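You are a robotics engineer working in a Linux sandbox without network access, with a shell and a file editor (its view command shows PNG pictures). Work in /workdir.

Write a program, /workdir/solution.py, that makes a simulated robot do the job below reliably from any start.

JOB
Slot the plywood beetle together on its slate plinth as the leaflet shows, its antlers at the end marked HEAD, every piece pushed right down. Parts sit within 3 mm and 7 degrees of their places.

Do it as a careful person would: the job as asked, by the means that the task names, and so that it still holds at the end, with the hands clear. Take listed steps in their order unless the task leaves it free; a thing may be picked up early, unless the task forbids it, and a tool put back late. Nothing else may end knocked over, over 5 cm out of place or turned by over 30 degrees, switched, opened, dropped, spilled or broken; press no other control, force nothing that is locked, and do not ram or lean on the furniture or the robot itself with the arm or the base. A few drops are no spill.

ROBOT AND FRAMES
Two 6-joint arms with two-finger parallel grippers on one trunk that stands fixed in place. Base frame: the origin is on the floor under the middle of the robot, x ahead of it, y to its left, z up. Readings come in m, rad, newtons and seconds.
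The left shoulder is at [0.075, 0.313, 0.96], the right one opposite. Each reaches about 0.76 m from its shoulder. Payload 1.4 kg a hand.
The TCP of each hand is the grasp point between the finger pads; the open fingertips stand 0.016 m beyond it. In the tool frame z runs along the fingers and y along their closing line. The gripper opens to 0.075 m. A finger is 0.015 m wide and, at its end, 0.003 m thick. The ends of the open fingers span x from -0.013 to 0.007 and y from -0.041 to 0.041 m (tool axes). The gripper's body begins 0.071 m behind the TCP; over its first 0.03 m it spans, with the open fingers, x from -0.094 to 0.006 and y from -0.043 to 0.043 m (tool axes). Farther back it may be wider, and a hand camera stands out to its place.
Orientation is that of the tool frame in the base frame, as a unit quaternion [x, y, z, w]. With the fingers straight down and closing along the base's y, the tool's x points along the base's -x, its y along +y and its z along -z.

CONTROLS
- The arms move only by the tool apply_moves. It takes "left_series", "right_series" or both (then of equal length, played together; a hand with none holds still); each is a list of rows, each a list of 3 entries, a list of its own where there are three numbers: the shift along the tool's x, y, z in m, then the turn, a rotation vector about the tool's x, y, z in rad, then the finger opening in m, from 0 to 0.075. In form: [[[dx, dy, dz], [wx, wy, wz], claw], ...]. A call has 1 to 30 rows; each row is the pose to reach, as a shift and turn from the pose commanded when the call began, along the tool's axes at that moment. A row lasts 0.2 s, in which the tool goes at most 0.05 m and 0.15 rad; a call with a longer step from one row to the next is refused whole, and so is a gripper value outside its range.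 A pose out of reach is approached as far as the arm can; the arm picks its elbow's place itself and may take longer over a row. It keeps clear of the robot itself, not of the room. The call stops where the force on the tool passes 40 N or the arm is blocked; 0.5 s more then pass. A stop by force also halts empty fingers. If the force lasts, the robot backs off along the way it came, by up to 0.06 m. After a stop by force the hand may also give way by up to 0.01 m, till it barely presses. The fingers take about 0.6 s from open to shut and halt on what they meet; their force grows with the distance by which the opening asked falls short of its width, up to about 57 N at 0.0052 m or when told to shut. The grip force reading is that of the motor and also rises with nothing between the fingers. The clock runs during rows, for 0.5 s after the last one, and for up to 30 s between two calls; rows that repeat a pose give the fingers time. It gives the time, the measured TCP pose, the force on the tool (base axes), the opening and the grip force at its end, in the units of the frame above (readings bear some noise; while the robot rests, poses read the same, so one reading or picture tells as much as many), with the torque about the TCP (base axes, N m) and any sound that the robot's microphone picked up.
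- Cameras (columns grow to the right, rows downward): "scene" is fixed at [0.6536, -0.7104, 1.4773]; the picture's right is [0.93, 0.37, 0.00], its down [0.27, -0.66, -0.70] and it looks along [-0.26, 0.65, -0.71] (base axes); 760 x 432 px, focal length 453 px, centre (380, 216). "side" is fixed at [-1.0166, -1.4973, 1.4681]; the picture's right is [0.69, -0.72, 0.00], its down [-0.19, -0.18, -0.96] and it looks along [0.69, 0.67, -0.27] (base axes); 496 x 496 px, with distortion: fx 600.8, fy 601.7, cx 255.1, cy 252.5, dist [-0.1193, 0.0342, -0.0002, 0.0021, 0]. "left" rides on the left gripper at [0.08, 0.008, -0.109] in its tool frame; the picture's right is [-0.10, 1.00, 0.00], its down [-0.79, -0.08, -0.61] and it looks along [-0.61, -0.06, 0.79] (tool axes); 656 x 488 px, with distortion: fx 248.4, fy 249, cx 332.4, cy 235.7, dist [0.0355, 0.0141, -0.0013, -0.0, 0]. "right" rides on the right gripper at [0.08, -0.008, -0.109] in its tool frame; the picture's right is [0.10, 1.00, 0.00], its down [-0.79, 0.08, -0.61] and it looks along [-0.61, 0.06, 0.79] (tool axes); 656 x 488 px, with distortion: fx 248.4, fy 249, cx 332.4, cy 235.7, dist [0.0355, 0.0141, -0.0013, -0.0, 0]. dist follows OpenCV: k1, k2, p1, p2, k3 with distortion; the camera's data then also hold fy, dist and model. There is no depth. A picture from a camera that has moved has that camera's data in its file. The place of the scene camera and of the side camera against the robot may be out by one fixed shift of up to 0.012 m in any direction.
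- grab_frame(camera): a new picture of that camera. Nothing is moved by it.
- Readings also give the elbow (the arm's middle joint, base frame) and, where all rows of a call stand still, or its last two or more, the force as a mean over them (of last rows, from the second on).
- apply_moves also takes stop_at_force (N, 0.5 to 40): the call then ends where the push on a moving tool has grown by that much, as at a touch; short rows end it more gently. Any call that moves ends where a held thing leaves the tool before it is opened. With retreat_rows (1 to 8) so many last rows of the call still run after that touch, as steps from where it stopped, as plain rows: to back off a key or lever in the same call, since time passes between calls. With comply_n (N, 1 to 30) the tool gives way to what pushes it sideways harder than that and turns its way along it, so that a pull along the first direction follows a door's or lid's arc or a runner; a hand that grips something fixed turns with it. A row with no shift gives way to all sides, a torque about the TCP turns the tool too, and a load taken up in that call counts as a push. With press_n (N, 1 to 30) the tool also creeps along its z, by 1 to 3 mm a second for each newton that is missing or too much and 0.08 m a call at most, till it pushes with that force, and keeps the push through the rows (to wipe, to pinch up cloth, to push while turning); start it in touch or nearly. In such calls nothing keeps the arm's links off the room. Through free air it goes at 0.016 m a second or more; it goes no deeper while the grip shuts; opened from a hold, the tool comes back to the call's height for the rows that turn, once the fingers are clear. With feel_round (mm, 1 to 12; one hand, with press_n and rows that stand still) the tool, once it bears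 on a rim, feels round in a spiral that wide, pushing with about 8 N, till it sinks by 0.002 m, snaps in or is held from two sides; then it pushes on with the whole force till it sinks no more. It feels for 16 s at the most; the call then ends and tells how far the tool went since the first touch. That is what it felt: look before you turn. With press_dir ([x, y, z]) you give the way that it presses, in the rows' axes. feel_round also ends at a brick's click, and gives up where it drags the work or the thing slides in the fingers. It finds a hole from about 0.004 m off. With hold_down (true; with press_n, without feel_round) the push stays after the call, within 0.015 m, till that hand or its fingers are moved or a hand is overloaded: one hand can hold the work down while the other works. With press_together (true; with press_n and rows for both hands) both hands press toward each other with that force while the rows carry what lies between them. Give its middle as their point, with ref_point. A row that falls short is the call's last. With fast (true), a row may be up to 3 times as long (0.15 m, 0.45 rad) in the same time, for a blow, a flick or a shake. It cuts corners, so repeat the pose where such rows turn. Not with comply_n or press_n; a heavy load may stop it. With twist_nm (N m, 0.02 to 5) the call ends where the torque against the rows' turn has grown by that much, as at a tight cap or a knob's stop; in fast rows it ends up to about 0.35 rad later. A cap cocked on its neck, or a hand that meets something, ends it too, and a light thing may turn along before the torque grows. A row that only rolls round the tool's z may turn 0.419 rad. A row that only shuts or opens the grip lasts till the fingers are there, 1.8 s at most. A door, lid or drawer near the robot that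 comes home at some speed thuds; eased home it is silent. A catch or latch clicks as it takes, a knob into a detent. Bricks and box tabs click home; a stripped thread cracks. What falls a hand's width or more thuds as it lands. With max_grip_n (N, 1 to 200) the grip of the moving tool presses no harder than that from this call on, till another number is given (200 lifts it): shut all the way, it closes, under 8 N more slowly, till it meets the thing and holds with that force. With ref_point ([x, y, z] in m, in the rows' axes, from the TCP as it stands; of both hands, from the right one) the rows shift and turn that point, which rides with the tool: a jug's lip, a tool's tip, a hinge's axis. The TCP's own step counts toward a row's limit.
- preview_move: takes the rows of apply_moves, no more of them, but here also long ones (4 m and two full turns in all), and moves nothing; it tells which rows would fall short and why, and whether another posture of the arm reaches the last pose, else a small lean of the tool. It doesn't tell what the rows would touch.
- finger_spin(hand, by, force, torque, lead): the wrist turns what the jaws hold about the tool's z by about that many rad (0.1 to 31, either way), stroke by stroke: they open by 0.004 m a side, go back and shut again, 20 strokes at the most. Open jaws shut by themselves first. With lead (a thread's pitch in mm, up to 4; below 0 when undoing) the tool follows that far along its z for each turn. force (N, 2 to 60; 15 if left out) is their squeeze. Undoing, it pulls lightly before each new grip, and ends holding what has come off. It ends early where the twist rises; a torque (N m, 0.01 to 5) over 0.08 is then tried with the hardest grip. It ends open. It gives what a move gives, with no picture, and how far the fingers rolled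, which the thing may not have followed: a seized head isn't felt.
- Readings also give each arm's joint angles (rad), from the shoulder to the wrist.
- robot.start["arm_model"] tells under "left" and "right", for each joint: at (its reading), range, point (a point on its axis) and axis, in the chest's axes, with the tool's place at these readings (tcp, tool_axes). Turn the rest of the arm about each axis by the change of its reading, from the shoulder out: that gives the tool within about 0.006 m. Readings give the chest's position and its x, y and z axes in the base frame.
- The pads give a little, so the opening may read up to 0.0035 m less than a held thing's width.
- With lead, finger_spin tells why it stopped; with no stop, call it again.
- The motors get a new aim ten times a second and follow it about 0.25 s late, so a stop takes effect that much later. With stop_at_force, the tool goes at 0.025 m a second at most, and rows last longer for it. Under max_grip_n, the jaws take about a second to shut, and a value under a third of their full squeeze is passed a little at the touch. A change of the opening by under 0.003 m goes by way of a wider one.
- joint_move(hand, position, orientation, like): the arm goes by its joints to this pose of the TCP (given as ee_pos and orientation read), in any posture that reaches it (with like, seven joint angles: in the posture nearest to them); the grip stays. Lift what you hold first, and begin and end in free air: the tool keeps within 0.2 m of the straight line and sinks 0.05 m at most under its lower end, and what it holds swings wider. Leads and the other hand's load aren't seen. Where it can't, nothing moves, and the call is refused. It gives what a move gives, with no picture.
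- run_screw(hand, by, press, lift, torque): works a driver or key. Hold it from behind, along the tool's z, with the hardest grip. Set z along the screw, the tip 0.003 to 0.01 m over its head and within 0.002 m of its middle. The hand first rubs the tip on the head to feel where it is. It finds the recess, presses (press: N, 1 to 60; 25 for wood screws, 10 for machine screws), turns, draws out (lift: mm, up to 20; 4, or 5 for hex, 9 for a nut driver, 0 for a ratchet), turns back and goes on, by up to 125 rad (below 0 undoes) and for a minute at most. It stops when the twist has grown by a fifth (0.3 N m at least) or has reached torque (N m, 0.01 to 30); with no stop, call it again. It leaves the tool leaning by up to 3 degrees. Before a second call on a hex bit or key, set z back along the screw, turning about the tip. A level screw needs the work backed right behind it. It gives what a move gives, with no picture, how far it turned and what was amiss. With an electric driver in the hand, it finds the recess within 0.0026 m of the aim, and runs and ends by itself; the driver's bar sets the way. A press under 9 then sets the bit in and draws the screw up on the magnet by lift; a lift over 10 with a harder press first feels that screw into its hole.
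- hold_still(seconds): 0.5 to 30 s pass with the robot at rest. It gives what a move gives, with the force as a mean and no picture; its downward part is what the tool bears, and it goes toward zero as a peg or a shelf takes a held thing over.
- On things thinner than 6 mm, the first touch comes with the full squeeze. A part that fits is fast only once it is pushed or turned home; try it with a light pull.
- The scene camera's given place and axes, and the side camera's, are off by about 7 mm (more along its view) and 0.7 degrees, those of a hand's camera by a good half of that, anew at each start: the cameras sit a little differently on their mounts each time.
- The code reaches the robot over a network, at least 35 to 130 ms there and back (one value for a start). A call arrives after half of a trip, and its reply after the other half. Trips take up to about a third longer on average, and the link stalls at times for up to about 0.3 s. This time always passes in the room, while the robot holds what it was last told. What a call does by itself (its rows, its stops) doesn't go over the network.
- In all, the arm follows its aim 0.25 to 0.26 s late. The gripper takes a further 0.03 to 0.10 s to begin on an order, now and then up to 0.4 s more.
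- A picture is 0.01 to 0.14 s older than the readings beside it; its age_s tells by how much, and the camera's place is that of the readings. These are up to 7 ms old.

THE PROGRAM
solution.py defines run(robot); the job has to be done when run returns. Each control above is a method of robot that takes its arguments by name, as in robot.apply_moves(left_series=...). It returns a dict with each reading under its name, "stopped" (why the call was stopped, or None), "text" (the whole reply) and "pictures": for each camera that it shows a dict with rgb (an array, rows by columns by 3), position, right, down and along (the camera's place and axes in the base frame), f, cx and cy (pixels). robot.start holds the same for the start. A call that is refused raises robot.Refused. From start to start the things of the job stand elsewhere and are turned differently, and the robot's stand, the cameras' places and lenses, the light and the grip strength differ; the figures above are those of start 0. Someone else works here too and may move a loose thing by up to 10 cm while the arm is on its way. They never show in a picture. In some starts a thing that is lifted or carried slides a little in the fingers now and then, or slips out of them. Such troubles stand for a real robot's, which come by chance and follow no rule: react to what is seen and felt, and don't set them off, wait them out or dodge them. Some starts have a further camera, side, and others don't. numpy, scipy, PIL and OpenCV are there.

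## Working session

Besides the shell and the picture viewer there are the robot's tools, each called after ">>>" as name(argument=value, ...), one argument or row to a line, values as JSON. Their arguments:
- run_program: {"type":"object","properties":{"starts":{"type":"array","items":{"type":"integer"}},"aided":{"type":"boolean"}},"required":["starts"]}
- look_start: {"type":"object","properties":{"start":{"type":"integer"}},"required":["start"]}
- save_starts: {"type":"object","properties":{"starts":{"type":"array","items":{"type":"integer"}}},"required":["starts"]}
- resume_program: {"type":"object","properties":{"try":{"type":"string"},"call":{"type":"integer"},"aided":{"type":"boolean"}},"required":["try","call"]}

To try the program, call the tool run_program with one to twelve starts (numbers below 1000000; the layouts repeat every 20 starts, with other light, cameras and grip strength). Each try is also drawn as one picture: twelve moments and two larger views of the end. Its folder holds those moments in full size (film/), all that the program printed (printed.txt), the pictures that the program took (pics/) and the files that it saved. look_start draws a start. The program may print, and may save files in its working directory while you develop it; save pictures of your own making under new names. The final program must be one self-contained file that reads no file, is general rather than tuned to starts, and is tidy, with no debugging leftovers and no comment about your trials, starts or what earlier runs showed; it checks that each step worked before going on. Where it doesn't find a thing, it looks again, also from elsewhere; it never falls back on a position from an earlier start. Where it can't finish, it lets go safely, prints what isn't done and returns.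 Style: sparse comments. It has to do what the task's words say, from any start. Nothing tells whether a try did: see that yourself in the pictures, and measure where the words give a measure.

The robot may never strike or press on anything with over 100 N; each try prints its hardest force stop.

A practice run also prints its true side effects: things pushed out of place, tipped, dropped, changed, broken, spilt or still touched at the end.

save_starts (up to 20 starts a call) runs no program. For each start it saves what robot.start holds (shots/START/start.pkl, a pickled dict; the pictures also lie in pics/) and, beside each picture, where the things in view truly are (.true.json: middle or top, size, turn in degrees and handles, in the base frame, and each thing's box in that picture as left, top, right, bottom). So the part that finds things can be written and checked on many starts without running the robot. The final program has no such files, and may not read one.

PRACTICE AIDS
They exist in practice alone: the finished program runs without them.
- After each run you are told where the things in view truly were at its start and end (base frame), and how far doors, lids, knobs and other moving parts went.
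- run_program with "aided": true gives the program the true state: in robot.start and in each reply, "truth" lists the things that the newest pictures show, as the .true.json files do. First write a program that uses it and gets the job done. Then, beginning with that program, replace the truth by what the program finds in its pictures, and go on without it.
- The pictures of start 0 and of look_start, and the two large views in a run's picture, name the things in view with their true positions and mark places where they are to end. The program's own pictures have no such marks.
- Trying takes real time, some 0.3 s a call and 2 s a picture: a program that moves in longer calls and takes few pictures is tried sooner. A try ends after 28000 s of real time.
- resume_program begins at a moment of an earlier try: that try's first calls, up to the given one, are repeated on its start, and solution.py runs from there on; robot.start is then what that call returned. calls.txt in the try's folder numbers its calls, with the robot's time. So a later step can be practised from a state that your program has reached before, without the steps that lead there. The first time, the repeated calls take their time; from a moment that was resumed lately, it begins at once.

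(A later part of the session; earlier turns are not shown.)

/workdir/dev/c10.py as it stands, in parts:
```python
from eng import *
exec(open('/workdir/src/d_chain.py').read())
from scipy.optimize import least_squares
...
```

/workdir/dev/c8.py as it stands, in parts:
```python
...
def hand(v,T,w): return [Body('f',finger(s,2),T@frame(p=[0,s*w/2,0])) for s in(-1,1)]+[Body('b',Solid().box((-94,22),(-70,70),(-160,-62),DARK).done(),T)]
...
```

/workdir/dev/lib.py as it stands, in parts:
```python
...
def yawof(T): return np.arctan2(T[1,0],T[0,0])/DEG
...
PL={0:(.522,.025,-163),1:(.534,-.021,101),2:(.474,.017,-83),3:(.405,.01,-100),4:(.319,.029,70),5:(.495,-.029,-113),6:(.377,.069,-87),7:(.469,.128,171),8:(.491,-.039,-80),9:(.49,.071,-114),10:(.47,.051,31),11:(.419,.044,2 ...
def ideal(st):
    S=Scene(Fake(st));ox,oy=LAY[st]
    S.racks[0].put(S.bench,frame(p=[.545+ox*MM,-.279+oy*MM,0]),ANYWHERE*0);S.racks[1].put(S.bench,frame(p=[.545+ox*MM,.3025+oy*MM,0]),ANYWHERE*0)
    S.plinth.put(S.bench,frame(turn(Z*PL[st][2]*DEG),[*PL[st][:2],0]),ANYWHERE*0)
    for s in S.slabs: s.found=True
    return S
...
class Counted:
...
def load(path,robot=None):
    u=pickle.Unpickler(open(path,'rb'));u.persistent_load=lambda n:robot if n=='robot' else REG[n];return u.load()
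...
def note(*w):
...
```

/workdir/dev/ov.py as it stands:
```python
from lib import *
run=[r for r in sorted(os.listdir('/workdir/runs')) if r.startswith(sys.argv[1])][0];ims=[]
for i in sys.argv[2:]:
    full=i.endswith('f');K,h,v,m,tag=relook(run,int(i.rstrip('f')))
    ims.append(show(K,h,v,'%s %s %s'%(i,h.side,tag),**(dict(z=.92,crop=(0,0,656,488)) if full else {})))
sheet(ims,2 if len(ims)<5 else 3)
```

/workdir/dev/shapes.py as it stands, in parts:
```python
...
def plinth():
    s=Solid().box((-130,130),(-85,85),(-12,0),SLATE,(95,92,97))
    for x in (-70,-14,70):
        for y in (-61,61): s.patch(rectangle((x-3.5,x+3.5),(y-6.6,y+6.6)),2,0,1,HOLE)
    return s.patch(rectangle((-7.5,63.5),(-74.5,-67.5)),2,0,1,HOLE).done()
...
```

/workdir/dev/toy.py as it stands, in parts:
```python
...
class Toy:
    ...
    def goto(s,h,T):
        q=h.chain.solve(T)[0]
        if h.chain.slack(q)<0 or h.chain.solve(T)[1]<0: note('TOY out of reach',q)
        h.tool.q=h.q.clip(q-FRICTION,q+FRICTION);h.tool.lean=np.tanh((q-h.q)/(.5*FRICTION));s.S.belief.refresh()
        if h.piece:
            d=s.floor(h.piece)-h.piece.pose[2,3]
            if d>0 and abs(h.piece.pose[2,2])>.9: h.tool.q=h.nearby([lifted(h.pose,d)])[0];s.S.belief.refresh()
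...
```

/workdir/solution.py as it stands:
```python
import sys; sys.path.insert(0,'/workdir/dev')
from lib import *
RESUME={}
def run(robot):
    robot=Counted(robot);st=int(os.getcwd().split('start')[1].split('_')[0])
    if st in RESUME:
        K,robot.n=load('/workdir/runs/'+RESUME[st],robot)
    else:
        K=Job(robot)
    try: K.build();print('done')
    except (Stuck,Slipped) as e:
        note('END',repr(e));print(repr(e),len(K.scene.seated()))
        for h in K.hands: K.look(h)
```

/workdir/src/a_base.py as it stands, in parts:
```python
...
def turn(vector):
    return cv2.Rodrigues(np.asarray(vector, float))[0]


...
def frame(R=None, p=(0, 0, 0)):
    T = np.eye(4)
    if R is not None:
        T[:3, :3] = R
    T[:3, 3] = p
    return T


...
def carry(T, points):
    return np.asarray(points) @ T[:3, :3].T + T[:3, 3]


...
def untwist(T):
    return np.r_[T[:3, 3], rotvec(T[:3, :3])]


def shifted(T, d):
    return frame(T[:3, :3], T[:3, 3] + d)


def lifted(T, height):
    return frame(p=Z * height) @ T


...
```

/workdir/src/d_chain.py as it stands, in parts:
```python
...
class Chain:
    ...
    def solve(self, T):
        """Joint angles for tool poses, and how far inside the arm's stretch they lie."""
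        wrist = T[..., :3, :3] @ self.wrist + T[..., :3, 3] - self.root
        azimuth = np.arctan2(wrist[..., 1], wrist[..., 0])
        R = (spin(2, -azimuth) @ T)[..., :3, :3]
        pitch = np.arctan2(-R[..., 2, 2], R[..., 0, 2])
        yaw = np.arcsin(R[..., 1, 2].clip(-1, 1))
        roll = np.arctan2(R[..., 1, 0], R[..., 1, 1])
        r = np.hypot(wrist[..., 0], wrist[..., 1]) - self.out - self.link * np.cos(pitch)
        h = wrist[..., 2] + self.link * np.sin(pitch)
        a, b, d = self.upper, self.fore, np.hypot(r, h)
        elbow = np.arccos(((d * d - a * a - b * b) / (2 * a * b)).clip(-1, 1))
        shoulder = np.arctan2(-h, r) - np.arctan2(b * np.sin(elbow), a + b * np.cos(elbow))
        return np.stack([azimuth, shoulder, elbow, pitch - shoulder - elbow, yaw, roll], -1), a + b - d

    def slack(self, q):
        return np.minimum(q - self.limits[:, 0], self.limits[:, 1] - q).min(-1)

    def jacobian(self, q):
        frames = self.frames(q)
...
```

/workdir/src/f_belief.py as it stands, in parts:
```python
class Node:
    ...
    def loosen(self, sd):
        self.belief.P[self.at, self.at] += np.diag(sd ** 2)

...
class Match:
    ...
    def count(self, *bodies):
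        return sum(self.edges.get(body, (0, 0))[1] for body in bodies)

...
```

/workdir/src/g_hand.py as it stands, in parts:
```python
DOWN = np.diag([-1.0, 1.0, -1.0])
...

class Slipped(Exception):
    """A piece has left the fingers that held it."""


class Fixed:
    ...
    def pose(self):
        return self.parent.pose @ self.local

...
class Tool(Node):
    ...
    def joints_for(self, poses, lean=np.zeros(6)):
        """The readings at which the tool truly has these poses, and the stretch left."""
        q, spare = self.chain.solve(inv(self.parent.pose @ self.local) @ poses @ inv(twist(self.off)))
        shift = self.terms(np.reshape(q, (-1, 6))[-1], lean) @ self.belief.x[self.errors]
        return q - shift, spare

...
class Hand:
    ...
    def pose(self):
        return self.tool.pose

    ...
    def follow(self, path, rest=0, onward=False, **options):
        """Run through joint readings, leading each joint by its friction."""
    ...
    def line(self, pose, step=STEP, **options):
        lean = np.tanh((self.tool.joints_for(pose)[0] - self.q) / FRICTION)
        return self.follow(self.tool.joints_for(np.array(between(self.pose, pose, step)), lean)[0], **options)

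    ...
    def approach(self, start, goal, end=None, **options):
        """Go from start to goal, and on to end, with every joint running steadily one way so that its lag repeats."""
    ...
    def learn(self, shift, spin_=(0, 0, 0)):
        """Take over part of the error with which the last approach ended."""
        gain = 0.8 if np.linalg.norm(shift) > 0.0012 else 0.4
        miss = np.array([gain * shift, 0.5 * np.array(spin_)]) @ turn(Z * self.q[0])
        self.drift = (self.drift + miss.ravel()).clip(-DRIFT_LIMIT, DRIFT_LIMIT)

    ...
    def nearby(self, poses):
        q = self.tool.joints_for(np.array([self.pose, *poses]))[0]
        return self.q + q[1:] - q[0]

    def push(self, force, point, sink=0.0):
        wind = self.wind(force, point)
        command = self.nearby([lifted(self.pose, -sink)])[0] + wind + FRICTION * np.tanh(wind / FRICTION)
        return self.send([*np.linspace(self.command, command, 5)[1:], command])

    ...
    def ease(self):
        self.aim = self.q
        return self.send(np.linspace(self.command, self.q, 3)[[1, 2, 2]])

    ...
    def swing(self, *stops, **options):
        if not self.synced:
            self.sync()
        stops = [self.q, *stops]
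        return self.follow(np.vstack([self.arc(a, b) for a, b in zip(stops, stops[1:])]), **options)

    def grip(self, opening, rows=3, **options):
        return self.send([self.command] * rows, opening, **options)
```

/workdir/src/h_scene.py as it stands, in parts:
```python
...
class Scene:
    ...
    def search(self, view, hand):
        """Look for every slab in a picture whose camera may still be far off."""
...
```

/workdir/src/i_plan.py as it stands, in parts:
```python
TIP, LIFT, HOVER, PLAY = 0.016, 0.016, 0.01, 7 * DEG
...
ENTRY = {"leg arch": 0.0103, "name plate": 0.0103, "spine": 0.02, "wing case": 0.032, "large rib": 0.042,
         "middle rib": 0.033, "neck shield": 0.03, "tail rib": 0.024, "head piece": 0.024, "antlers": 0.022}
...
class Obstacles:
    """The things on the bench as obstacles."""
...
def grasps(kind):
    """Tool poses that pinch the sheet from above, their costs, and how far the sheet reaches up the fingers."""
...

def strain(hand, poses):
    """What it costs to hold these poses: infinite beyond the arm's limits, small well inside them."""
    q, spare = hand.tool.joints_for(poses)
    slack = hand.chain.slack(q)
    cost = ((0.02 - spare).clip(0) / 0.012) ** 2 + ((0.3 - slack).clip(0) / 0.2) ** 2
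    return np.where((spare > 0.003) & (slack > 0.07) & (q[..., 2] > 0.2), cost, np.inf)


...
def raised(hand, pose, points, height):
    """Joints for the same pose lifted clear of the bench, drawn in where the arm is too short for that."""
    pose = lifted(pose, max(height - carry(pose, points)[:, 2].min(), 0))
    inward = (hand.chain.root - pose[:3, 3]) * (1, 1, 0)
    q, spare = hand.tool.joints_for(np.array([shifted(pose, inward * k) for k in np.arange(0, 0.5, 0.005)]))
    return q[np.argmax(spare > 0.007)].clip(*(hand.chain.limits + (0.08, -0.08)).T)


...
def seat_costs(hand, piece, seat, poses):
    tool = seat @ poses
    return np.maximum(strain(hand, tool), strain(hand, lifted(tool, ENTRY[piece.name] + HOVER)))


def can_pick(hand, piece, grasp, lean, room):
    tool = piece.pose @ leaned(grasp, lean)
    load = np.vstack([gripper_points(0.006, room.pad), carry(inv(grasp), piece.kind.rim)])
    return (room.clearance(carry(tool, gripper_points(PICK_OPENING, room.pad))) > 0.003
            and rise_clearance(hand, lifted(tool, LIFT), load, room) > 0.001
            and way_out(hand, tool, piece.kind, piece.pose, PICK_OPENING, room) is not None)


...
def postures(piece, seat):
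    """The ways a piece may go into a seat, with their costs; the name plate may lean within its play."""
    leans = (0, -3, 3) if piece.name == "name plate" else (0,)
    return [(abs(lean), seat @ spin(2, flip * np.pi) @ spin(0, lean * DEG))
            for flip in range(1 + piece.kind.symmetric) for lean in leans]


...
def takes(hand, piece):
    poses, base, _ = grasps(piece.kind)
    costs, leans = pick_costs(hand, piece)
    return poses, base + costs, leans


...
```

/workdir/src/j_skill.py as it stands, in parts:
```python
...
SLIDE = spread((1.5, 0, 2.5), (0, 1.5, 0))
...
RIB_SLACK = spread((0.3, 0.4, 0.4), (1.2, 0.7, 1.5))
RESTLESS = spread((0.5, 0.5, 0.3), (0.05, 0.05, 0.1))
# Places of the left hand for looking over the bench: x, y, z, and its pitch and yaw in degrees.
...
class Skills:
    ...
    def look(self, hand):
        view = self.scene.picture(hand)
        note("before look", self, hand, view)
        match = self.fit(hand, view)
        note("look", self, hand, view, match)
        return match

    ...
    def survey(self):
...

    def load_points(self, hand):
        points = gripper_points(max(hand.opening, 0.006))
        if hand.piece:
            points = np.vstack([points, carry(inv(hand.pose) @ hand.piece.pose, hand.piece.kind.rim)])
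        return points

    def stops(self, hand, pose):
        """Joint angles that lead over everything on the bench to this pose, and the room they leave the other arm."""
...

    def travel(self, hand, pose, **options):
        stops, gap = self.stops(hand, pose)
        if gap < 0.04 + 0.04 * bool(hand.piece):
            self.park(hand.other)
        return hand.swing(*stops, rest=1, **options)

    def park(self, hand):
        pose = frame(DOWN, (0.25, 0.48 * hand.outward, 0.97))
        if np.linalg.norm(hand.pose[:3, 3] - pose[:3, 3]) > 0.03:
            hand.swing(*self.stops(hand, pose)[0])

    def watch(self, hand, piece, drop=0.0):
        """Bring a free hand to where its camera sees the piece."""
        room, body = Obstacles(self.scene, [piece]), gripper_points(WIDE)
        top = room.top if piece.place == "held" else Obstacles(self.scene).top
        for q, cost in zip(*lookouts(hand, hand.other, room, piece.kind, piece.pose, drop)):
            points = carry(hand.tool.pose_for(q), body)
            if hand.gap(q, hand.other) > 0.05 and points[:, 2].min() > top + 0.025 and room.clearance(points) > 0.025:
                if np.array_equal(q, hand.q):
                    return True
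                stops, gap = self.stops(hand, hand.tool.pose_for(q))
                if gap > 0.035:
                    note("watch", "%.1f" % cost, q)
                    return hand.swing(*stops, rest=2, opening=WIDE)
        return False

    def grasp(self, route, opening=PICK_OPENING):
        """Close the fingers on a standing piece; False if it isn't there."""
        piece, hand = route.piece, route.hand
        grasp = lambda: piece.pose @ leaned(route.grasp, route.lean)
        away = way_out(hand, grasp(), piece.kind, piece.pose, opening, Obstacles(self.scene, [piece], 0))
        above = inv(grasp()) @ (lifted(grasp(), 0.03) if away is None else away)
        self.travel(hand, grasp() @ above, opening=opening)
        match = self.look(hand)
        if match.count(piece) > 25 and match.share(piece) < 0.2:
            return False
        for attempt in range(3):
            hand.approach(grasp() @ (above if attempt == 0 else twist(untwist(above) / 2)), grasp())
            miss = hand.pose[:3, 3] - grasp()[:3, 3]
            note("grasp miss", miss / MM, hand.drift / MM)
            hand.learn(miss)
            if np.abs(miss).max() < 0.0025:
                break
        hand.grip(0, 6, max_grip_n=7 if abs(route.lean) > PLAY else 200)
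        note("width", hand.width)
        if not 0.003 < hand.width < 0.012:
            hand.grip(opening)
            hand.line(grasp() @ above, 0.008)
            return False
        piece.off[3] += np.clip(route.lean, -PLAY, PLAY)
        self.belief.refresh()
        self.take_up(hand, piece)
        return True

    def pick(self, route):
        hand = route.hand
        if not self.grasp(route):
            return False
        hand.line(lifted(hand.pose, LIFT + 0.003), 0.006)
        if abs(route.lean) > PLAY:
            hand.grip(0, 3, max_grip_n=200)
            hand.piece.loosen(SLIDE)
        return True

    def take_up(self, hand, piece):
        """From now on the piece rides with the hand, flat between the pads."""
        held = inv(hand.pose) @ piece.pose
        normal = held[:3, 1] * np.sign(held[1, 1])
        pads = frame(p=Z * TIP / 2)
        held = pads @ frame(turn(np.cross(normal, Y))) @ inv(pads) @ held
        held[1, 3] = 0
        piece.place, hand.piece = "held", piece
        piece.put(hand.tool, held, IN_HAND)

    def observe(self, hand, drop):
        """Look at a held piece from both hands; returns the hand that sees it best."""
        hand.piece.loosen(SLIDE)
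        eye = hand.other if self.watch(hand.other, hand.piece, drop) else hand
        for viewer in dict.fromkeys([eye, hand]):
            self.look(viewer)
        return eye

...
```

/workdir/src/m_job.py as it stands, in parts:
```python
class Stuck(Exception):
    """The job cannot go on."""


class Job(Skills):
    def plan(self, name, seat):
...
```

View /workdir/pics/a.png

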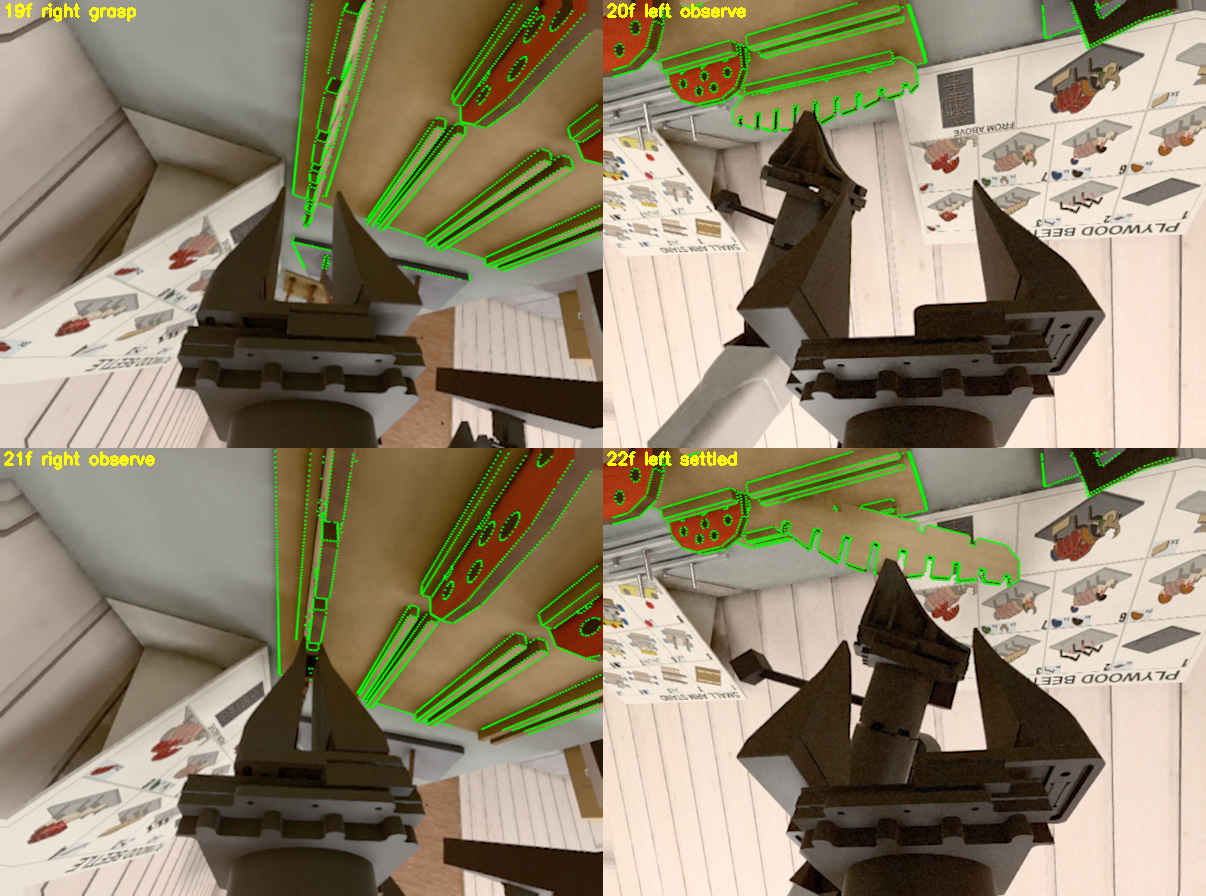

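View /workdir/runs/020_start87/film.png

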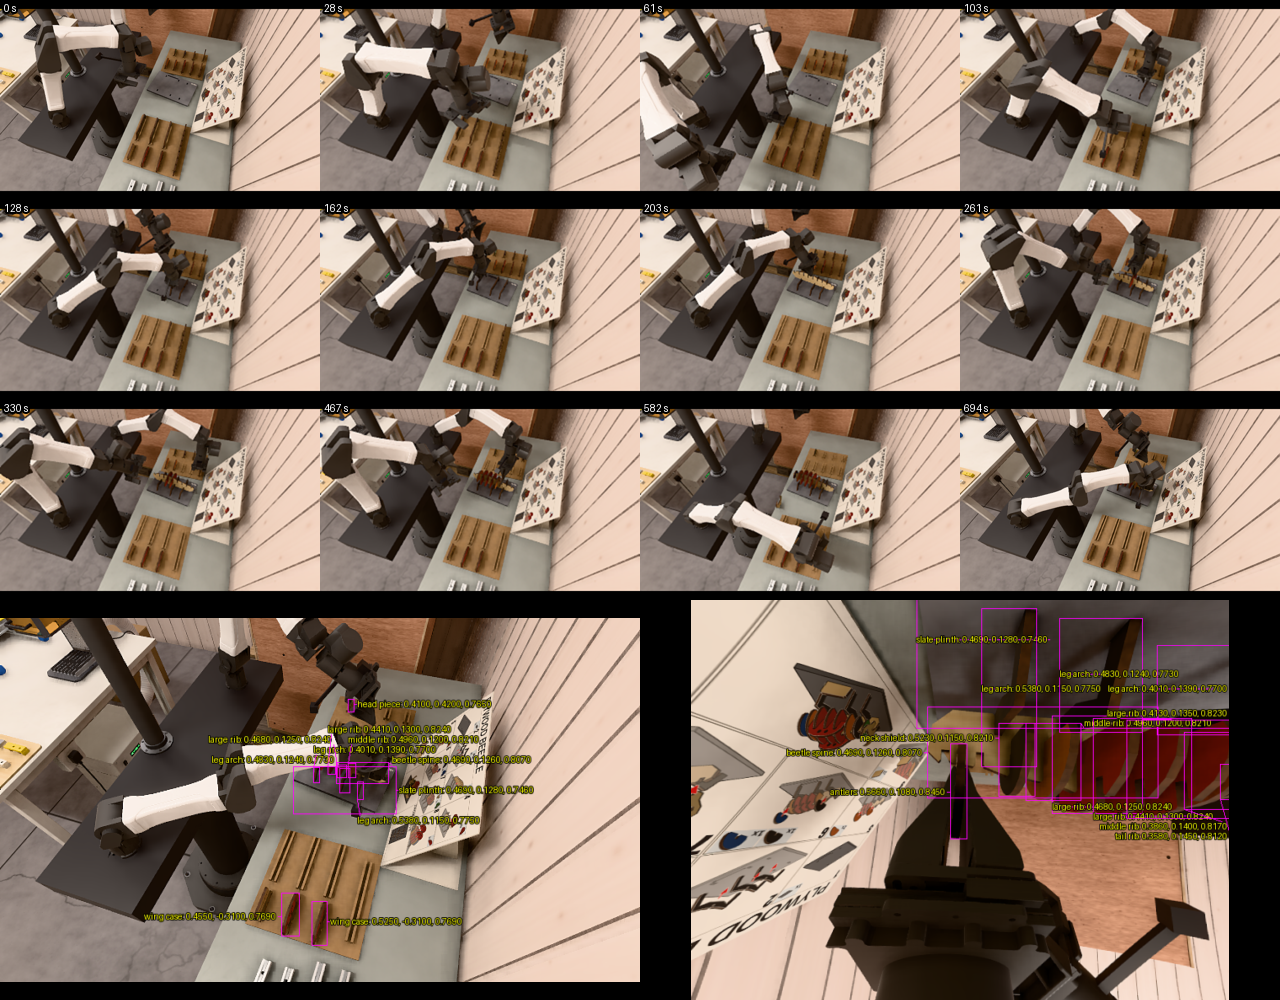

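```bash
cd /workdir/dev; cat > e2.py <<'E'
from lib import *
for run,ks in (('020_start80',(19,20,21,23)),('020_start87',(63,64,65,66,67,68,70)),('020_start92',(28,29))):
  for k in ks:
    K,h,pic,tag=load(f'/workdir/runs/{run}/k{k:03d}.pkl');r=K.hands[1]
    print(run,k,tag,'q',r.q,'cmd-q',(r.command-r.q)*1e3,'spare %.1f'%(r.chain.solve(r.chain.pose(r.q))[1]/MM),r.force,r.width,r.pose[:3,3], 'drift',r.drift/MM)
print(r.chain.upper,r.chain.fore,r.chain.link,r.chain.wrist,r.chain.out,r.chain.root,r.chain.limits)
E
python e2.py; python ov.py 020_start92 28f 29f 30f 31f
```

```text
020_start80 19 grasp q [-0.01 -0.37  0.31  1.37  0.42 -1.66] cmd-q [ -6.18  32.06 -34.15  11.21  13.61  -4.  ] spare 6.2 [ 0.5 -0.4  1. ] 0.0304 [ 0.65 -0.25  0.84] drift [-0.39  0.52  1.56  0.    0.    0.03]
020_start80 20 observe q [-0.02 -0.37  0.4   1.3   0.36 -1.64] cmd-q [  4.15  -0.75   7.06 -11.83  -7.5    1.31] spare 10.5 [ 0.3  0.6 -0.6] 0.0051 [ 0.65 -0.27  0.81] drift [-2.66  0.4  -5.    0.    0.    0.03]
020_start80 21 observe q [-0.02 -0.37  0.41  1.3   0.36 -1.64] cmd-q [  4.15   0.27   5.83 -11.62  -7.5    1.32] spare 10.6 [-0.3 -0.1 -0.2] 0.0051 [ 0.65 -0.27  0.81] drift [-2.66  0.4  -5.    0.    0.    0.03]
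020_start80 23 settled q [ 0.22 -0.63  0.81  0.98  0.21 -0.97] cmd-q [-0.03 -0.24  2.05 -1.22  0.87 -4.45] spare 41.3 [ 2.5  0.7 -2.5] 0.0051 [ 0.61 -0.16  0.84] drift [-2.66  0.4  -5.    0.    0.    0.03]
020_start87 63 observe q [ 0.53 -0.31  0.22  0.99  0.61 -0.69] cmd-q [  5.29  10.1  -31.9    5.56  -7.48   6.45] spare 3.2 [ 1.5  0.4 -0.3] 0.0055 [0.57 0.08 0.86] drift [-1.75 -1.1  -2.46  0.    0.   -0.58]
020_start87 64 observe q [ 0.53 -0.31  0.22  0.99  0.61 -0.69] cmd-q [  5.13   9.31 -30.36   4.88  -7.39   6.31] spare 3.2 [ 2.1  0.2 -0.3] 0.0055 [0.56 0.08 0.86] drift [-1.75 -1.1  -2.46  0.    0.   -0.58]
020_start87 65 enter q [ 0.53 -0.28  0.18  1.    0.62 -0.69] cmd-q [  10.79  101.91 -158.52   66.34   -6.2     6.71] spare 2.1 [-20.7 -14.1   1.6] 0.0055 [0.56 0.08 0.85] drift [-1.75 -1.1  -2.46  0.    0.   -0.58]
020_start87 66 enter q [ 0.53 -0.26  0.14  1.    0.63 -0.68] cmd-q [-0.46  6.23 -8.91  7.55  1.39 -0.22] spare 1.3 [2.  1.9 1.8] 0.0055 [0.56 0.08 0.86] drift [-5.   -0.53 -2.46  0.    0.    2.34]
020_start87 67 enter q [ 0.53 -0.27  0.15  1.    0.63 -0.68] cmd-q [  0.09   7.79 -12.89  10.79  -0.57  -2.4 ] spare 1.4 [3.9 1.7 1.2] 0.0055 [0.56 0.08 0.86] drift [-5.   -0.53 -2.46  0.    0.    2.34]
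020_start87 68 settled q [ 0.54 -0.28  0.24  0.93  0.64 -0.66] cmd-q [ 5.54 26.08 -7.28 33.15  2.2   0.4 ] spare 3.7 [10.   4.4  4. ] 0.0053 [0.56 0.08 0.84] drift [-5.    1.75 -2.46  0.    0.    5.95]
020_start87 70 enter q [ 0.54 -0.29  0.2   0.96  0.59 -0.7 ] cmd-q [ -0.42  19.98 -38.93  28.38  -1.16  -1.13] spare 2.6 [11.5  5.   2.3] 0.0053 [0.57 0.08 0.85] drift [-5.    1.75 -2.46  0.    0.    5.95]
020_start92 28 grasp q [-0.07 -0.36  0.34  1.34  0.65 -1.68] cmd-q [ 0.11  6.47  3.9  -6.96  6.8  -3.84] spare 7.3 [-3.4  0.   0.8] 0.0303 [ 0.65 -0.27  0.84] drift [-1.25  0.08  1.37  0.    0.    2.22]
020_start92 29 observe q [ 0.51 -0.41  0.34  1.2   0.47 -0.83] cmd-q [ 3.74 -0.68 20.78  6.64 16.68 19.24] spare 7.6 [2.  1.6 0. ] 0.0 [0.55 0.03 0.85] drift [-0.17 -0.31 -0.    0.    0.    2.22]
0.2640332744182066 0.25223292806451736 0.07392957276481854 [-0.04 -0.   -0.17] 0.019961963831246664 [ 0.06 -0.3   0.96] [[-2.58  3.02]
 [-3.11  0.49]
 [ 0.03  2.81]
 [-1.3   1.78]
 [-1.54  1.54]
 [-2.06  2.06]]
```

View /workdir/pics/a.png

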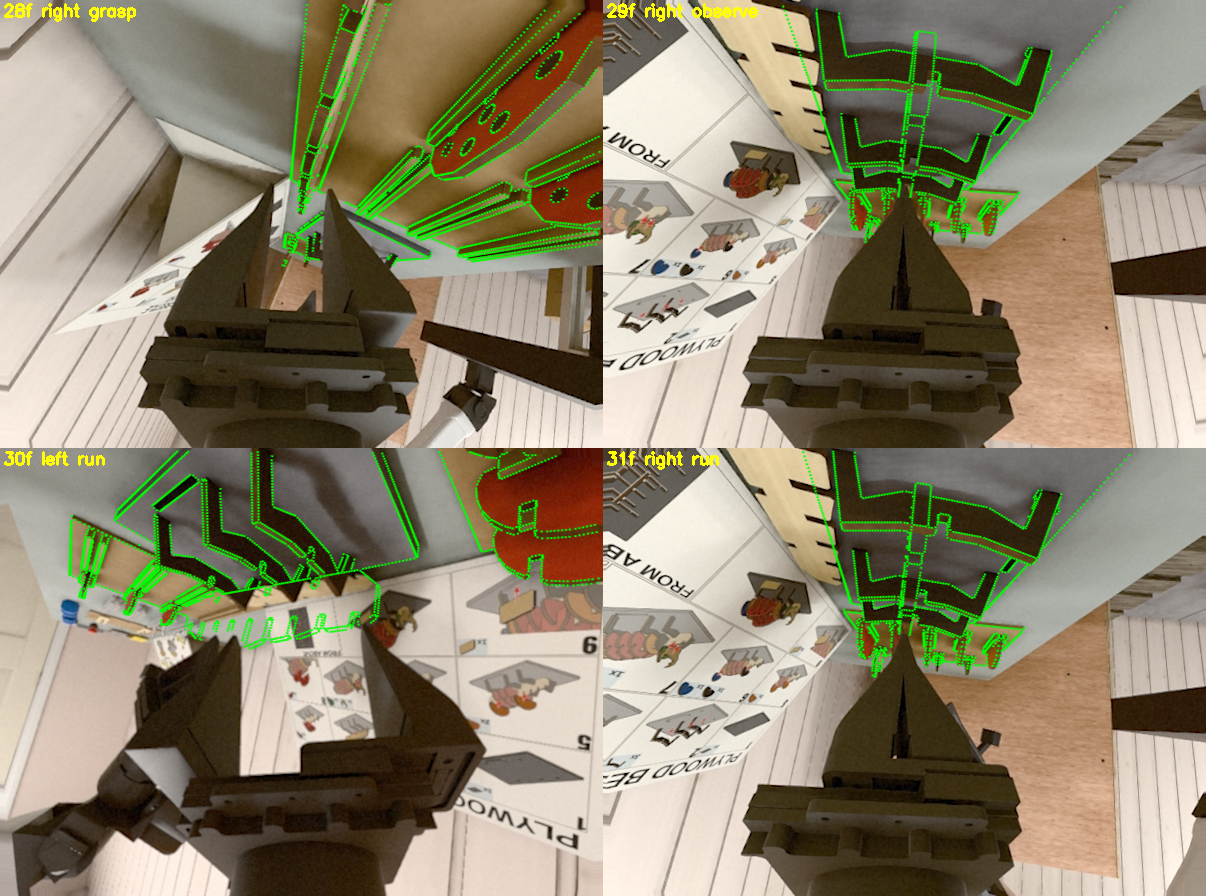

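```bash
cd /workdir/dev; cat d2.py; cat > e3.py <<'E'
from lib import *
def worst(S,P):
    out=[]
    for name,seat in sum(STEPS,[]):
        pc=next(p for p in S.pieces if p.name==name);poses,base,_=grasps(pc.kind);ok=base<(4.5 if name!='name plate' else 8)
        best=[]
        for h in S.hands:
            b=-1
            for e,way in postures(pc,seat):
                T=P@way@poses[ok];sp=[]
                for TT in (T,lifted(T,ENTRY[name]+HOVER)):
                    q,s=h.tool.joints_for(TT);sp.append(np.where(h.chain.slack(q)>.1,s,-1))
                b=max(b,np.min(sp,0).max())
            best.append(b)
        out.append(best)
    return np.array(out)
for st in range(20):
    S=ideal(st);row=[]
    for d in (0,.02,.038):
        w=worst(S,shifted(S.plinth.pose,-X*d));m=w.max(1);row.append('%5.0f %-11s own %5.0f'%(m.min()/MM,sum(STEPS,[])[m.argmin()][0],min(w[[0,1,2,3,13,14,15],1].min(),w[4:13,0].min())/MM))
    print(st,PL[st],*row,sep=' | ')
E
python e3.py
```

```text
from lib import *
def sim(st):
    K=Job(Fake(st));K.scene=S=ideal(st);K.belief=S.belief;K.hands=S.hands;out=[]
    for name,seat in sum(STEPS,[]):
        t=time.time()
        try:
            r,d=K.plan(name,seat);txt=''
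            if not d:
                r.piece.place='loose';r.piece.put(S.bench,inv(S.bench.pose)@r.seat,IN_GROOVE);txt='RELAY(%s%.0f l%.0f %.2f,%.2f)'%(r.hand.side[0],r.cost,r.lean/DEG,*r.seat[:2,3]);r,d=K.plan(name,seat)
            txt+='%s%.0f'%(r.hand.side[0],r.cost)+('/%.0f'%(r.lean/DEG) if r.lean else '');p=r.piece;seat=r.seat
        except Stuck: txt='NONE:'+name;p=[p for p in S.pieces if p.name==name and p.place!='seated'][0]
        p.place='seated';p.seat=seat;p.put(S.plinth,seat,IN_GROOVE);t=time.time()-t
        out.append(txt+('[%.0fs]'%t if t>4 else ''))
    print(st,*out,flush=True)
for st in sys.argv[1:]: sim(int(st))
0 | (0.522, 0.025, -163) |    13 antlers     own -1000 |    33 antlers     own -1000 |    50 antlers     own -1000
1 | (0.534, -0.021, 101) |    55 wing case   own -1000 |    73 wing case   own -1000 |    90 wing case   own -1000
2 | (0.474, 0.017, -83) |    86 wing case   own    47 |   104 wing case   own    57 |   121 wing case   own    66
3 | (0.405, 0.01, -100) |   173 wing case   own   107 |   191 wing case   own   111 |   207 wing case   own   115
4 | (0.319, 0.029, 70) |   225 wing case   own    70 |   236 head piece  own    75 |   239 head piece  own    79
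5 | (0.495, -0.029, -113) |   141 wing case   own    52 |   154 large rib   own    61 |   163 large rib   own    68
6 | (0.377, 0.069, -87) |   195 large rib   own    94 |   202 large rib   own   107 |   228 wing case   own   118
7 | (0.469, 0.128, 171) | -1000 antlers     own -1000 |     8 antlers     own     5 |    24 antlers     own     8
8 | (0.491, -0.039, -80) |    60 wing case   own -1000 |    78 wing case   own -1000 |    93 wing case   own     7
9 | (0.49, 0.071, -114) |   108 spine       own -1000 |   124 spine       own -1000 |   139 spine       own -1000
10 | (0.47, 0.051, 31) |   113 tail rib    own -1000 |   133 tail rib    own -1000 |   150 tail rib    own -1000
11 | (0.419, 0.044, 26) |   145 tail rib    own -1000 |   164 tail rib    own    14 |   181 tail rib    own    31
12 | (0.548, 0.075, -99) |    21 wing case   own -1000 |    39 wing case   own -1000 |    55 wing case   own -1000
13 | (0.468, 0.078, -91) |    97 wing case   own    38 |   117 wing case   own    46 |   135 wing case   own    54
14 | (0.392, 0.005, -93) |   161 wing case   own   108 |   180 wing case   own   114 |   196 wing case   own   120
15 | (0.426, 0.015, -88) |   133 wing case   own    86 |   153 wing case   own    94 |   171 wing case   own   101
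16 | (0.478, -0.094, -178) | -1000 antlers     own -1000 |    19 antlers     own -1000 |    37 antlers     own     6
17 | (0.467, 0.003, -177) |    33 antlers     own    33 |    46 antlers     own    46 |    64 antlers     own    64
18 | (0.39, 0.008, -93) |   163 wing case   own   111 |   181 wing case   own   118 |   197 wing case   own   123
19 | (0.522, 0.07, -165) |    10 antlers     own -1000 |    29 antlers     own -1000 |    47 antlers     own -1000
```

```bash
cd /workdir; python - <<'E'
import re
def sub(f,a,b,n=1):
    s=open(f).read();assert s.count(a)>=1,(f,a);open(f,'w').write(s.replace(a,b) if n==0 else s.replace(a,b,n))
sub('src/i_plan.py','''def strain(hand, poses):
    """What it costs to hold these poses: infinite beyond the arm's limits, small well inside them."""
    q, spare = hand.tool.joints_for(poses)
    slack = hand.chain.slack(q)
    cost = ((0.02 - spare).clip(0) / 0.012) ** 2 + ((0.3 - slack).clip(0) / 0.2) ** 2
    return np.where((spare > 0.003) & (slack > 0.07) & (q[..., 2] > 0.2), cost, np.inf)
''','''def strain(hand, poses, least=0.005):
    """What it costs to hold these poses: infinite beyond the arm's limits, small well inside them."""
    q = hand.tool.joints_for(poses)[0]
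    slack, spare = hand.chain.slack(q), hand.chain.spare(q)
    cost = ((least + 0.015 - spare).clip(0) / 0.007) ** 2 + ((0.3 - slack).clip(0) / 0.2) ** 2
    return np.where((spare > least) & (slack > 0.07), cost, np.inf)
''')
sub('src/i_plan.py','''    q, spare = hand.tool.joints_for(np.array([shifted(pose, inward * k) for k in np.arange(0, 0.5, 0.005)]))
    return q[np.argmax(spare > 0.007)].clip''','''    q = hand.tool.joints_for(np.array([shifted(pose, inward * k) for k in np.arange(0, 0.5, 0.005)]))[0]
    return q[np.argmax(hand.chain.spare(q) > 0.013)].clip''')
sub('src/i_plan.py','return np.maximum(strain(hand, tool), strain(hand, lifted(tool, ENTRY[piece.name] + HOVER)))','return np.maximum(strain(hand, tool, 0.008), strain(hand, lifted(tool, ENTRY[piece.name] + HOVER), 0.008))')
sub('src/d_chain.py','''        """Joint angles for tool poses, and how far inside the arm's stretch they lie."""
''','')
sub('src/d_chain.py','yaw, roll], -1), a + b - d\n','''yaw, roll], -1)

    def spare(self, q):
        """How much farther the elbow could stretch the arm."""
        return (self.upper + self.fore) * (1 - np.cos(q[..., 2].clip(0) / 2))
''')
sub('src/g_hand.py','''        """The readings at which the tool truly has these poses, and the stretch left."""
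        q, spare = self''','''        """The readings at which the tool truly has these poses."""
        q = self''')
sub('src/g_hand.py','return q - shift, spare','return q - shift')
import glob
def strip0(s):
    out='';i=0
    for m in re.finditer(r'(joints_for|chain\.solve|self\.solve)\(',s):
        pass
    while True:
        m=re.search(r'(joints_for|chain\.solve|self\.solve)\(',s[i:])
        if not m: return s
        j=i+m.end();d=1
        while d: d+={'(':1,')':-1}.get(s[j],0);j+=1
        if s[j:j+3]=='[0]': s=s[:j]+s[j+3:]
        i=i+m.end()
for f in glob.glob('src/*.py')+['dev/toy.py']:
    s=open(f).read();open(f,'w').write(strip0(s))
sub('dev/toy.py',"h.chain.solve(T)[1]<0","q[2]<0.01")
E
grep -n 'joints_for\|\.solve(' src/*.py | cut -c1-190
```

```text
src/d_chain.py:31:        home = self.solve(tool)
src/f_belief.py:84:        return self.x + self.P @ A.T @ np.linalg.solve(S, untwist(inv(body.pose) @ pose))
src/f_belief.py:124:                pull = np.linalg.solve(gain, b - H @ y0)
src/f_belief.py:129:                result = Match(x, self.P - PA @ np.linalg.solve(gain, H) @ PA.T, pull @ S @ pull,
src/g_hand.py:61:    def joints_for(self, poses, lean=np.zeros(6)):
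src/g_hand.py:63:        q = self.chain.solve(inv(self.parent.pose @ self.local) @ poses @ inv(twist(self.off)))
src/g_hand.py:78:        self.tool = Tool(belief, self.chain, self.chain.solve(read))
src/g_hand.py:104:        self.tool.q = self.chain.solve(read)
src/g_hand.py:170:        lean = np.tanh((self.tool.joints_for(pose) - self.q) / FRICTION)
src/g_hand.py:171:        return self.follow(self.tool.joints_for(np.array(between(self.pose, pose, step)), lean), **options)
src/g_hand.py:176:        return self.tool.joints_for(np.array([frame(turn(spin_) @ T[:3, :3], T[:3, 3] + shift) for T in poses]), lean)
src/g_hand.py:186:        back = self.tool.joints_for(np.array(between(self.pose, start, 0.01)))[:-1]
src/g_hand.py:206:        q = self.tool.joints_for(np.array([self.pose, *poses]))
src/i_plan.py:99:    q = hand.tool.joints_for(poses)
src/i_plan.py:119:    q = hand.tool.joints_for(np.array([shifted(pose, inward * k) for k in np.arange(0, 0.5, 0.005)]))
src/i_plan.py:124:    path = np.linspace(hand.tool.joints_for(pose), raised(hand, pose, points, room.top + 0.02), 6)[:-1]
src/j_skill.py:62:                q = hand.chain.solve(frame(R, (x, hand.outward * y, z)))
src/j_skill.py:64:                    hand.other.swing(hand.other.chain.solve(frame(DOWN, (0.28, -0.45 * hand.outward, 0.99))))
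src/j_skill.py:85:        stops = [a, b, hand.tool.joints_for(pose)]
```

```bash
cd /workdir; python - <<'E'
def sub(f,a,b,n=1):
    s=open(f).read();assert s.count(a)>=1,(f,a);open(f,'w').write(s.replace(a,b) if n==0 else s.replace(a,b,n))
s=open('src/j_skill.py').read()
a=s.index('    def travel(');b=s.index('    def watch(')
s=s[:a]+'''    def travel(self, hand, pose, **options):
        """Go over everything to a pose, with the other hand out of the way."""
        for attempt in range(3):
            if attempt or self.stops(hand, pose)[1] < 0.04 + 0.04 * bool(hand.piece):
                self.park(hand.other)
            if hand.swing(*self.stops(hand, pose)[0], rest=1, **options):
                return
        raise Stuck(f"the {hand.side} arm is held up on its way")

    def park(self, hand):
        """Draw a hand back to its own side, after the other one if that is in its way."""
        poses = {h: frame(DOWN, (0.25, 0.48 * h.outward, 0.97)) for h in self.hands}
        own, others = (self.stops(h, poses[h])[1] for h in (hand, hand.other))
        for h in [hand.other] * int(own < min(others, 0.03)) + [hand, hand]:
            if np.linalg.norm(h.pose[:3, 3] - poses[h][:3, 3]) > 0.04:
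                h.swing(*self.stops(h, poses[h])[0])

'''+s[b:]
a=s.index('    def pick(');b=s.index('    def take_up(')
s=s[:a]+'''    def pick(self, route):
        hand = route.hand
        if not self.grasp(route):
            return False
        if abs(route.lean) > PLAY:
            self.coax(hand)
        else:
            hand.line(lifted(hand.pose, LIFT + 0.003), 0.006)
        return True

    def coax(self, hand):
        """Draw a piece from its groove at a slant. A firm grip would jam it, so that comes afterwards."""
        clear, up = hand.pose[2, 3] + LIFT, (Z - hand.pose[:3, 2]) / 2
        for force in (1, 2.5, 4, 6, 8, 11):
            hand.push(force * up, carry(hand.pose, Z * TIP / 2), hand.pose[2, 3] - clear)
            note("coax", force, "%.1f" % ((hand.pose[2, 3] - clear + LIFT) / MM), hand.width, hand.force)
            if hand.pose[2, 3] > clear - 0.002:
                break
        hand.grip(0, 3, max_grip_n=200)
        note("width", hand.width)
        hand.piece.loosen(2 * SLIDE)

'''+s[b:]
s=s.replace('max_grip_n=7 if','max_grip_n=SOFT_GRIP if').replace('RESTLESS =','SOFT_GRIP = 4\nRESTLESS =')
a=s.index('    def load_points(')
s=s[:a]+'''    def draw_plinth(self, distance):
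        """Hook the shut fingers behind the plinth and pull it toward the robot."""
        plinth = self.scene.plinth
        k = np.abs(plinth.pose[0, :2]).argmax()
        normal = plinth.pose[:3, k] * np.sign(plinth.pose[0, k])
        way = turn(Z * np.clip(-np.arctan2(normal[1], normal[0]), -0.35, 0.35)) @ normal
        edge = plinth.pose[:3, 3] + way * plinth.size[k] * MM / 2 / (way @ normal)
        hooks = []
        for lean in np.arange(8, 36, 2) * DEG:
            z, tip = np.sin(lean) * normal - np.cos(lean) * Z, edge + 0.003 * Z + (0.011 + 0.009 * np.tan(lean)) * normal
            for x in (np.cross(Z, normal), np.cross(normal, Z)):
                pose = frame(np.array([x, np.cross(z, x), z]).T, tip - TIP * z)
                hooks += [(strain(h, pose, 0.015) + (lean / (10 * DEG)) ** 2, h, pose) for h in self.hands]
        cost, hand, pose = min(hooks, key=lambda hook: hook[0])
        note("hook", cost, hand.side, pose[:3, 2], way)
        if not np.isfinite(cost):
            return
        above = lambda height: hook() @ frame(p=-height * Z)
        hook = lambda on=inv(plinth.pose) @ pose: plinth.pose @ on
        self.travel(hand, above(0.04), opening=0)
        self.look(hand)
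        for _ in range(2):
            hand.approach(above(0.03), hook())
            note("hook miss", (hand.pose[:3, 3] - hook()[:3, 3]) / MM)
            hand.learn(hand.pose[:3, 3] - hook()[:3, 3])
        start, force, left = hook(), 0, distance + 0.008
        while left > 0.003 and force < 26:
            aim = shifted(start, -way * (distance + 0.008 - max(left - 0.008, 0)))
            wind = hand.wind(-force * (way + 0.25 * Z), carry(hand.pose, 0.01 * Z))
            hand.follow(np.linspace(hand.aim, hand.nearby([aim])[0] + wind, 4)[1:], rest=1, onward=True)
            before, left = left, distance + 0.008 - (start - hand.pose)[:3, 3] @ way
            note("pull", force, "%.1f" % (left / MM), untwist(inv(start) @ hand.pose) / MM, hand.force)
            force += 1.5 * (before - left < 0.003)
        hand.ease()
        hand.line(shifted(hand.pose, 0.005 * way + 0.025 * Z), 0.008)
        plinth.found = False

'''+s[a:]
open('src/j_skill.py','w').write(s)
s=open('src/m_job.py').read()
s=s.replace('''class Stuck(Exception):
    """The job cannot go on."""


''','');open('src/m_job.py','w').write(s)
sub('src/g_hand.py','class Slipped(','''class Stuck(Exception):
    """A step cannot go on."""


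class Slipped(''')
E
cat > dev/x1.py <<'E'
import sys; sys.path.insert(0,'/workdir/dev')
import lib
from lib import *
def run(robot):
    robot=Counted(robot);st=int(os.getcwd().split('start')[1].split('_')[0])
    lib.SOFT_GRIP=(3,6)[st//20%2]
    K=Job(robot);K.survey();S=K.scene;p0=S.plinth.pose.copy()
    try:
        K.draw_plinth(.036);K.survey();note('plinth moved',(S.plinth.pose-p0)[:3,3]/MM,yawof(S.plinth.pose)-yawof(p0))
        far=sorted([p for p in S.pieces if p.pose[0,3]>.64],key=lambda p:p.name!='spine')
        for k,p in enumerate(far):
            h=K.hands[int(p.pose[1,3]<0)];poses,costs,leans=takes(h,p);room=Obstacles(S,[p],0)
            i=next(i for i in np.argsort(costs) if can_pick(h,p,poses[i],leans[i],room))
            r=Route(costs[i],p,h,poses[i],leans[i],None)
            note('=====',p.name,'cost %.1f lean %.0f tilt %.0f overlap %.0f'%(r.cost,r.lean/DEG,np.arcsin(r.grasp[0,2])/DEG,grasps(p.kind)[2][i]/MM),r.grasp[:3,3]/MM)
            if not K.pick(r): note('no pick');continue
            spot=frame(turn(-Z*np.pi/2),[.40+.04*(2-k),.05*h.outward*(k>0),S.bench.pose[2,3]+.012])
            K.travel(h,lifted(spot,.07)@inv(p.pose)@h.pose);K.observe(h,.02);note('in hand',p.off/MM,h.width)
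            K.travel(h,lifted(p.home,.06)@inv(p.pose)@h.pose) if 0 else None
            spot=frame(turn(-Z*np.pi/2),[.46-.03*k,-.22 if k==0 else .5,S.bench.pose[2,3]+.075])
            K.travel(h,spot@inv(p.pose)@h.pose);h.grip(.03,4);p.place='lost';h.piece=None
    except (Stuck,Slipped) as e: note('END',repr(e))
E
cp dev/x1.py solution.py; cd dev; cat > e4.py <<'E'
from lib import *
for run,ks in (('020_start80',(19,20,23)),('020_start87',(63,65,66))):
  for k in ks:
    K,h,pic,tag=load(f'/workdir/runs/{run}/k{k:03d}.pkl');r=K.hands[1];c=r.chain
    print((c.zero+c.sign*np.array(r.angles)[c.real]-r.q)*1e3)
E
python e4.py; cat > toyx.py <<'E'
from toy import *
import importlib
os.makedirs('/tmp/toy_start'+sys.argv[2],exist_ok=True);os.chdir('/tmp/toy_start'+sys.argv[2])
importlib.import_module(sys.argv[1]).run(Toy(int(sys.argv[2])))
E
time python toyx.py x1 0; cut -c1-150 /tmp/toy_start0/log.txt | head -70
```

```text
[-1.16  0.97 -3.12  0.43  1.4   0.47]
[-0.11  0.76  1.05 -0.52 -0.9   0.64]
[-0.02 -0.98  0.91 -0.9   0.99 -1.81]
[ -0.62   6.35 -12.1    6.16   0.58   0.54]
[ -0.13   6.77 -13.31   7.96   0.88   1.08]
[-0.59  2.82 -5.37  1.3   0.85  1.65]
   5 survey 0 left ['plinth', 'rack', 'rack']
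  10 survey 0 right ['plinth', 'rack', 'rack']
  16 survey 1 left ['rack', 'plinth']
  20 survey 1 right ['rack']
  24 survey 2 left ['plinth', 'rack', 'rack']
  28 survey 2 right ['plinth', 'rack']
  28 hook inf left [ 0.1  0.  -1. ] [1. 0. 0.]
  31 survey 0 left ['plinth', 'rack', 'rack']
  35 survey 0 right ['plinth', 'rack', 'rack']
  38 survey 1 left ['rack', 'plinth']
  41 survey 1 right ['rack']
  44 survey 2 left ['plinth', 'rack', 'rack']
  47 survey 2 right ['plinth', 'rack']
  47 plinth moved [ 0.5 -0.4 -0.8] -0.04150165135231987
  47 ===== spine cost 12.3 lean 15 tilt 6 overlap 16 [-10.    0.   57.3]
  47 LOOK 1 r grasp 0.67/1463
  48 grasp miss [-0.   0.1 -0.1] [0. 0. 0. 0. 0. 0.]
  48 width 0.0055
  48 coax 1 14.6 0.0055 [0 0 0]
  48 width 0.0055
  48 TOY out of reach [ 0.6 -0.5  0.2  1.8 -0.1  2.1]
  48 TOY out of reach [ 0.6 -0.3  0.   2.  -0.1  2.2]
  48 TOY out of reach [ 0.6 -0.3  0.   2.  -0.1  2.2]
  48 watch 3.5 [-0.7 -1.7  2.1  0.7  0.4 -1. ]
  48 LOOK 2 l observe 0.66/1298 held 0.63/200 [ 1.9  0.  -0.7 -1.1 -2.8  2.1]
  48 LOOK 3 r observe 0.67/630 held 0.65/187 [ 0.1 -0.1 -0.  -5.7 -1.7  1.1]
  48 in hand [ 0.1 -0.1 -0.  -5.7 -1.7  1.1] 0.0055
  49 TOY out of reach [ 0.6 -0.5  0.3  1.8 -0.1  2.1]
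  49 ===== large rib cost 14.4 lean 15 tilt 18 overlap 24 [-16.7   0.   45. ]
  49 LOOK 4 l grasp 0.68/1250
  50 grasp miss [ 0.  -0.1  0. ] [0. 0. 0. 0. 0. 0.]
  50 width 0.0055
  50 coax 1 18.2 0.0055 [0 0 0]
  50 width 0.0055
  50 watch 3.0 [ 0.4 -1.3  1.9  0.2  0.2  0.6]
  50 LOOK 5 r observe 0.59/1753 held 0.66/124 [ 0.2 -0.  -0.1 -1.6 -3.5 -2.2]
  50 LOOK 6 l observe 0.67/736 held 0.61/71 [ 0.2  0.  -0.2 -1.1 -2.  -0.7]
  50 in hand [ 0.2  0.  -0.2 -1.1 -2.  -0.7] 0.0055
  51 TOY out of reach [ 0.6 -0.8  1.   1.6 -0.3  2.1]
  51 TOY out of reach [ 0.6 -0.8  1.   1.5 -0.3  2.2]
  51 TOY out of reach [ 0.6 -0.8  1.   1.5 -0.3  2.2]
  51 TOY out of reach [ 0.6 -0.8  1.   1.5 -0.3  2.2]
  51 TOY out of reach [ 0.6 -0.8  1.   1.5 -0.3  2.2]
  51 TOY out of reach [ 0.6 -0.8  1.   1.5 -0.3  2.2]
  51 TOY out of reach [ 0.6 -0.8  1.   1.5 -0.3  2.2]
  51 ===== antlers cost 16.5 lean 18 tilt 6 overlap 24 [28.4  0.  55.3]
  51 LOOK 7 l grasp 0.67/1162
  51 grasp miss [-0.1  0.1 -0.1] [ 0. -0.  0.  0.  0.  0.]
  51 width 0.0055
  51 coax 1 14.8 0.0055 [0 0 0]
  51 width 0.0055
  52 watch 3.1 [ 0.7 -1.8  2.4  0.5 -0.1  1.7]
  52 LOOK 8 r observe 0.62/705 held 0.65/94 [-0.3 -0.   0.7  0.   6.2 -1.2]
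  52 LOOK 9 l observe 0.68/655 held 0.67/117 [-0.5  0.1  0.7  0.7  3.   0.4]
  52 in hand [-0.5  0.1  0.7  0.7  3.   0.4] 0.0055
real	0m53.264s
user	0m53.294s
sys	0m0.374s
```

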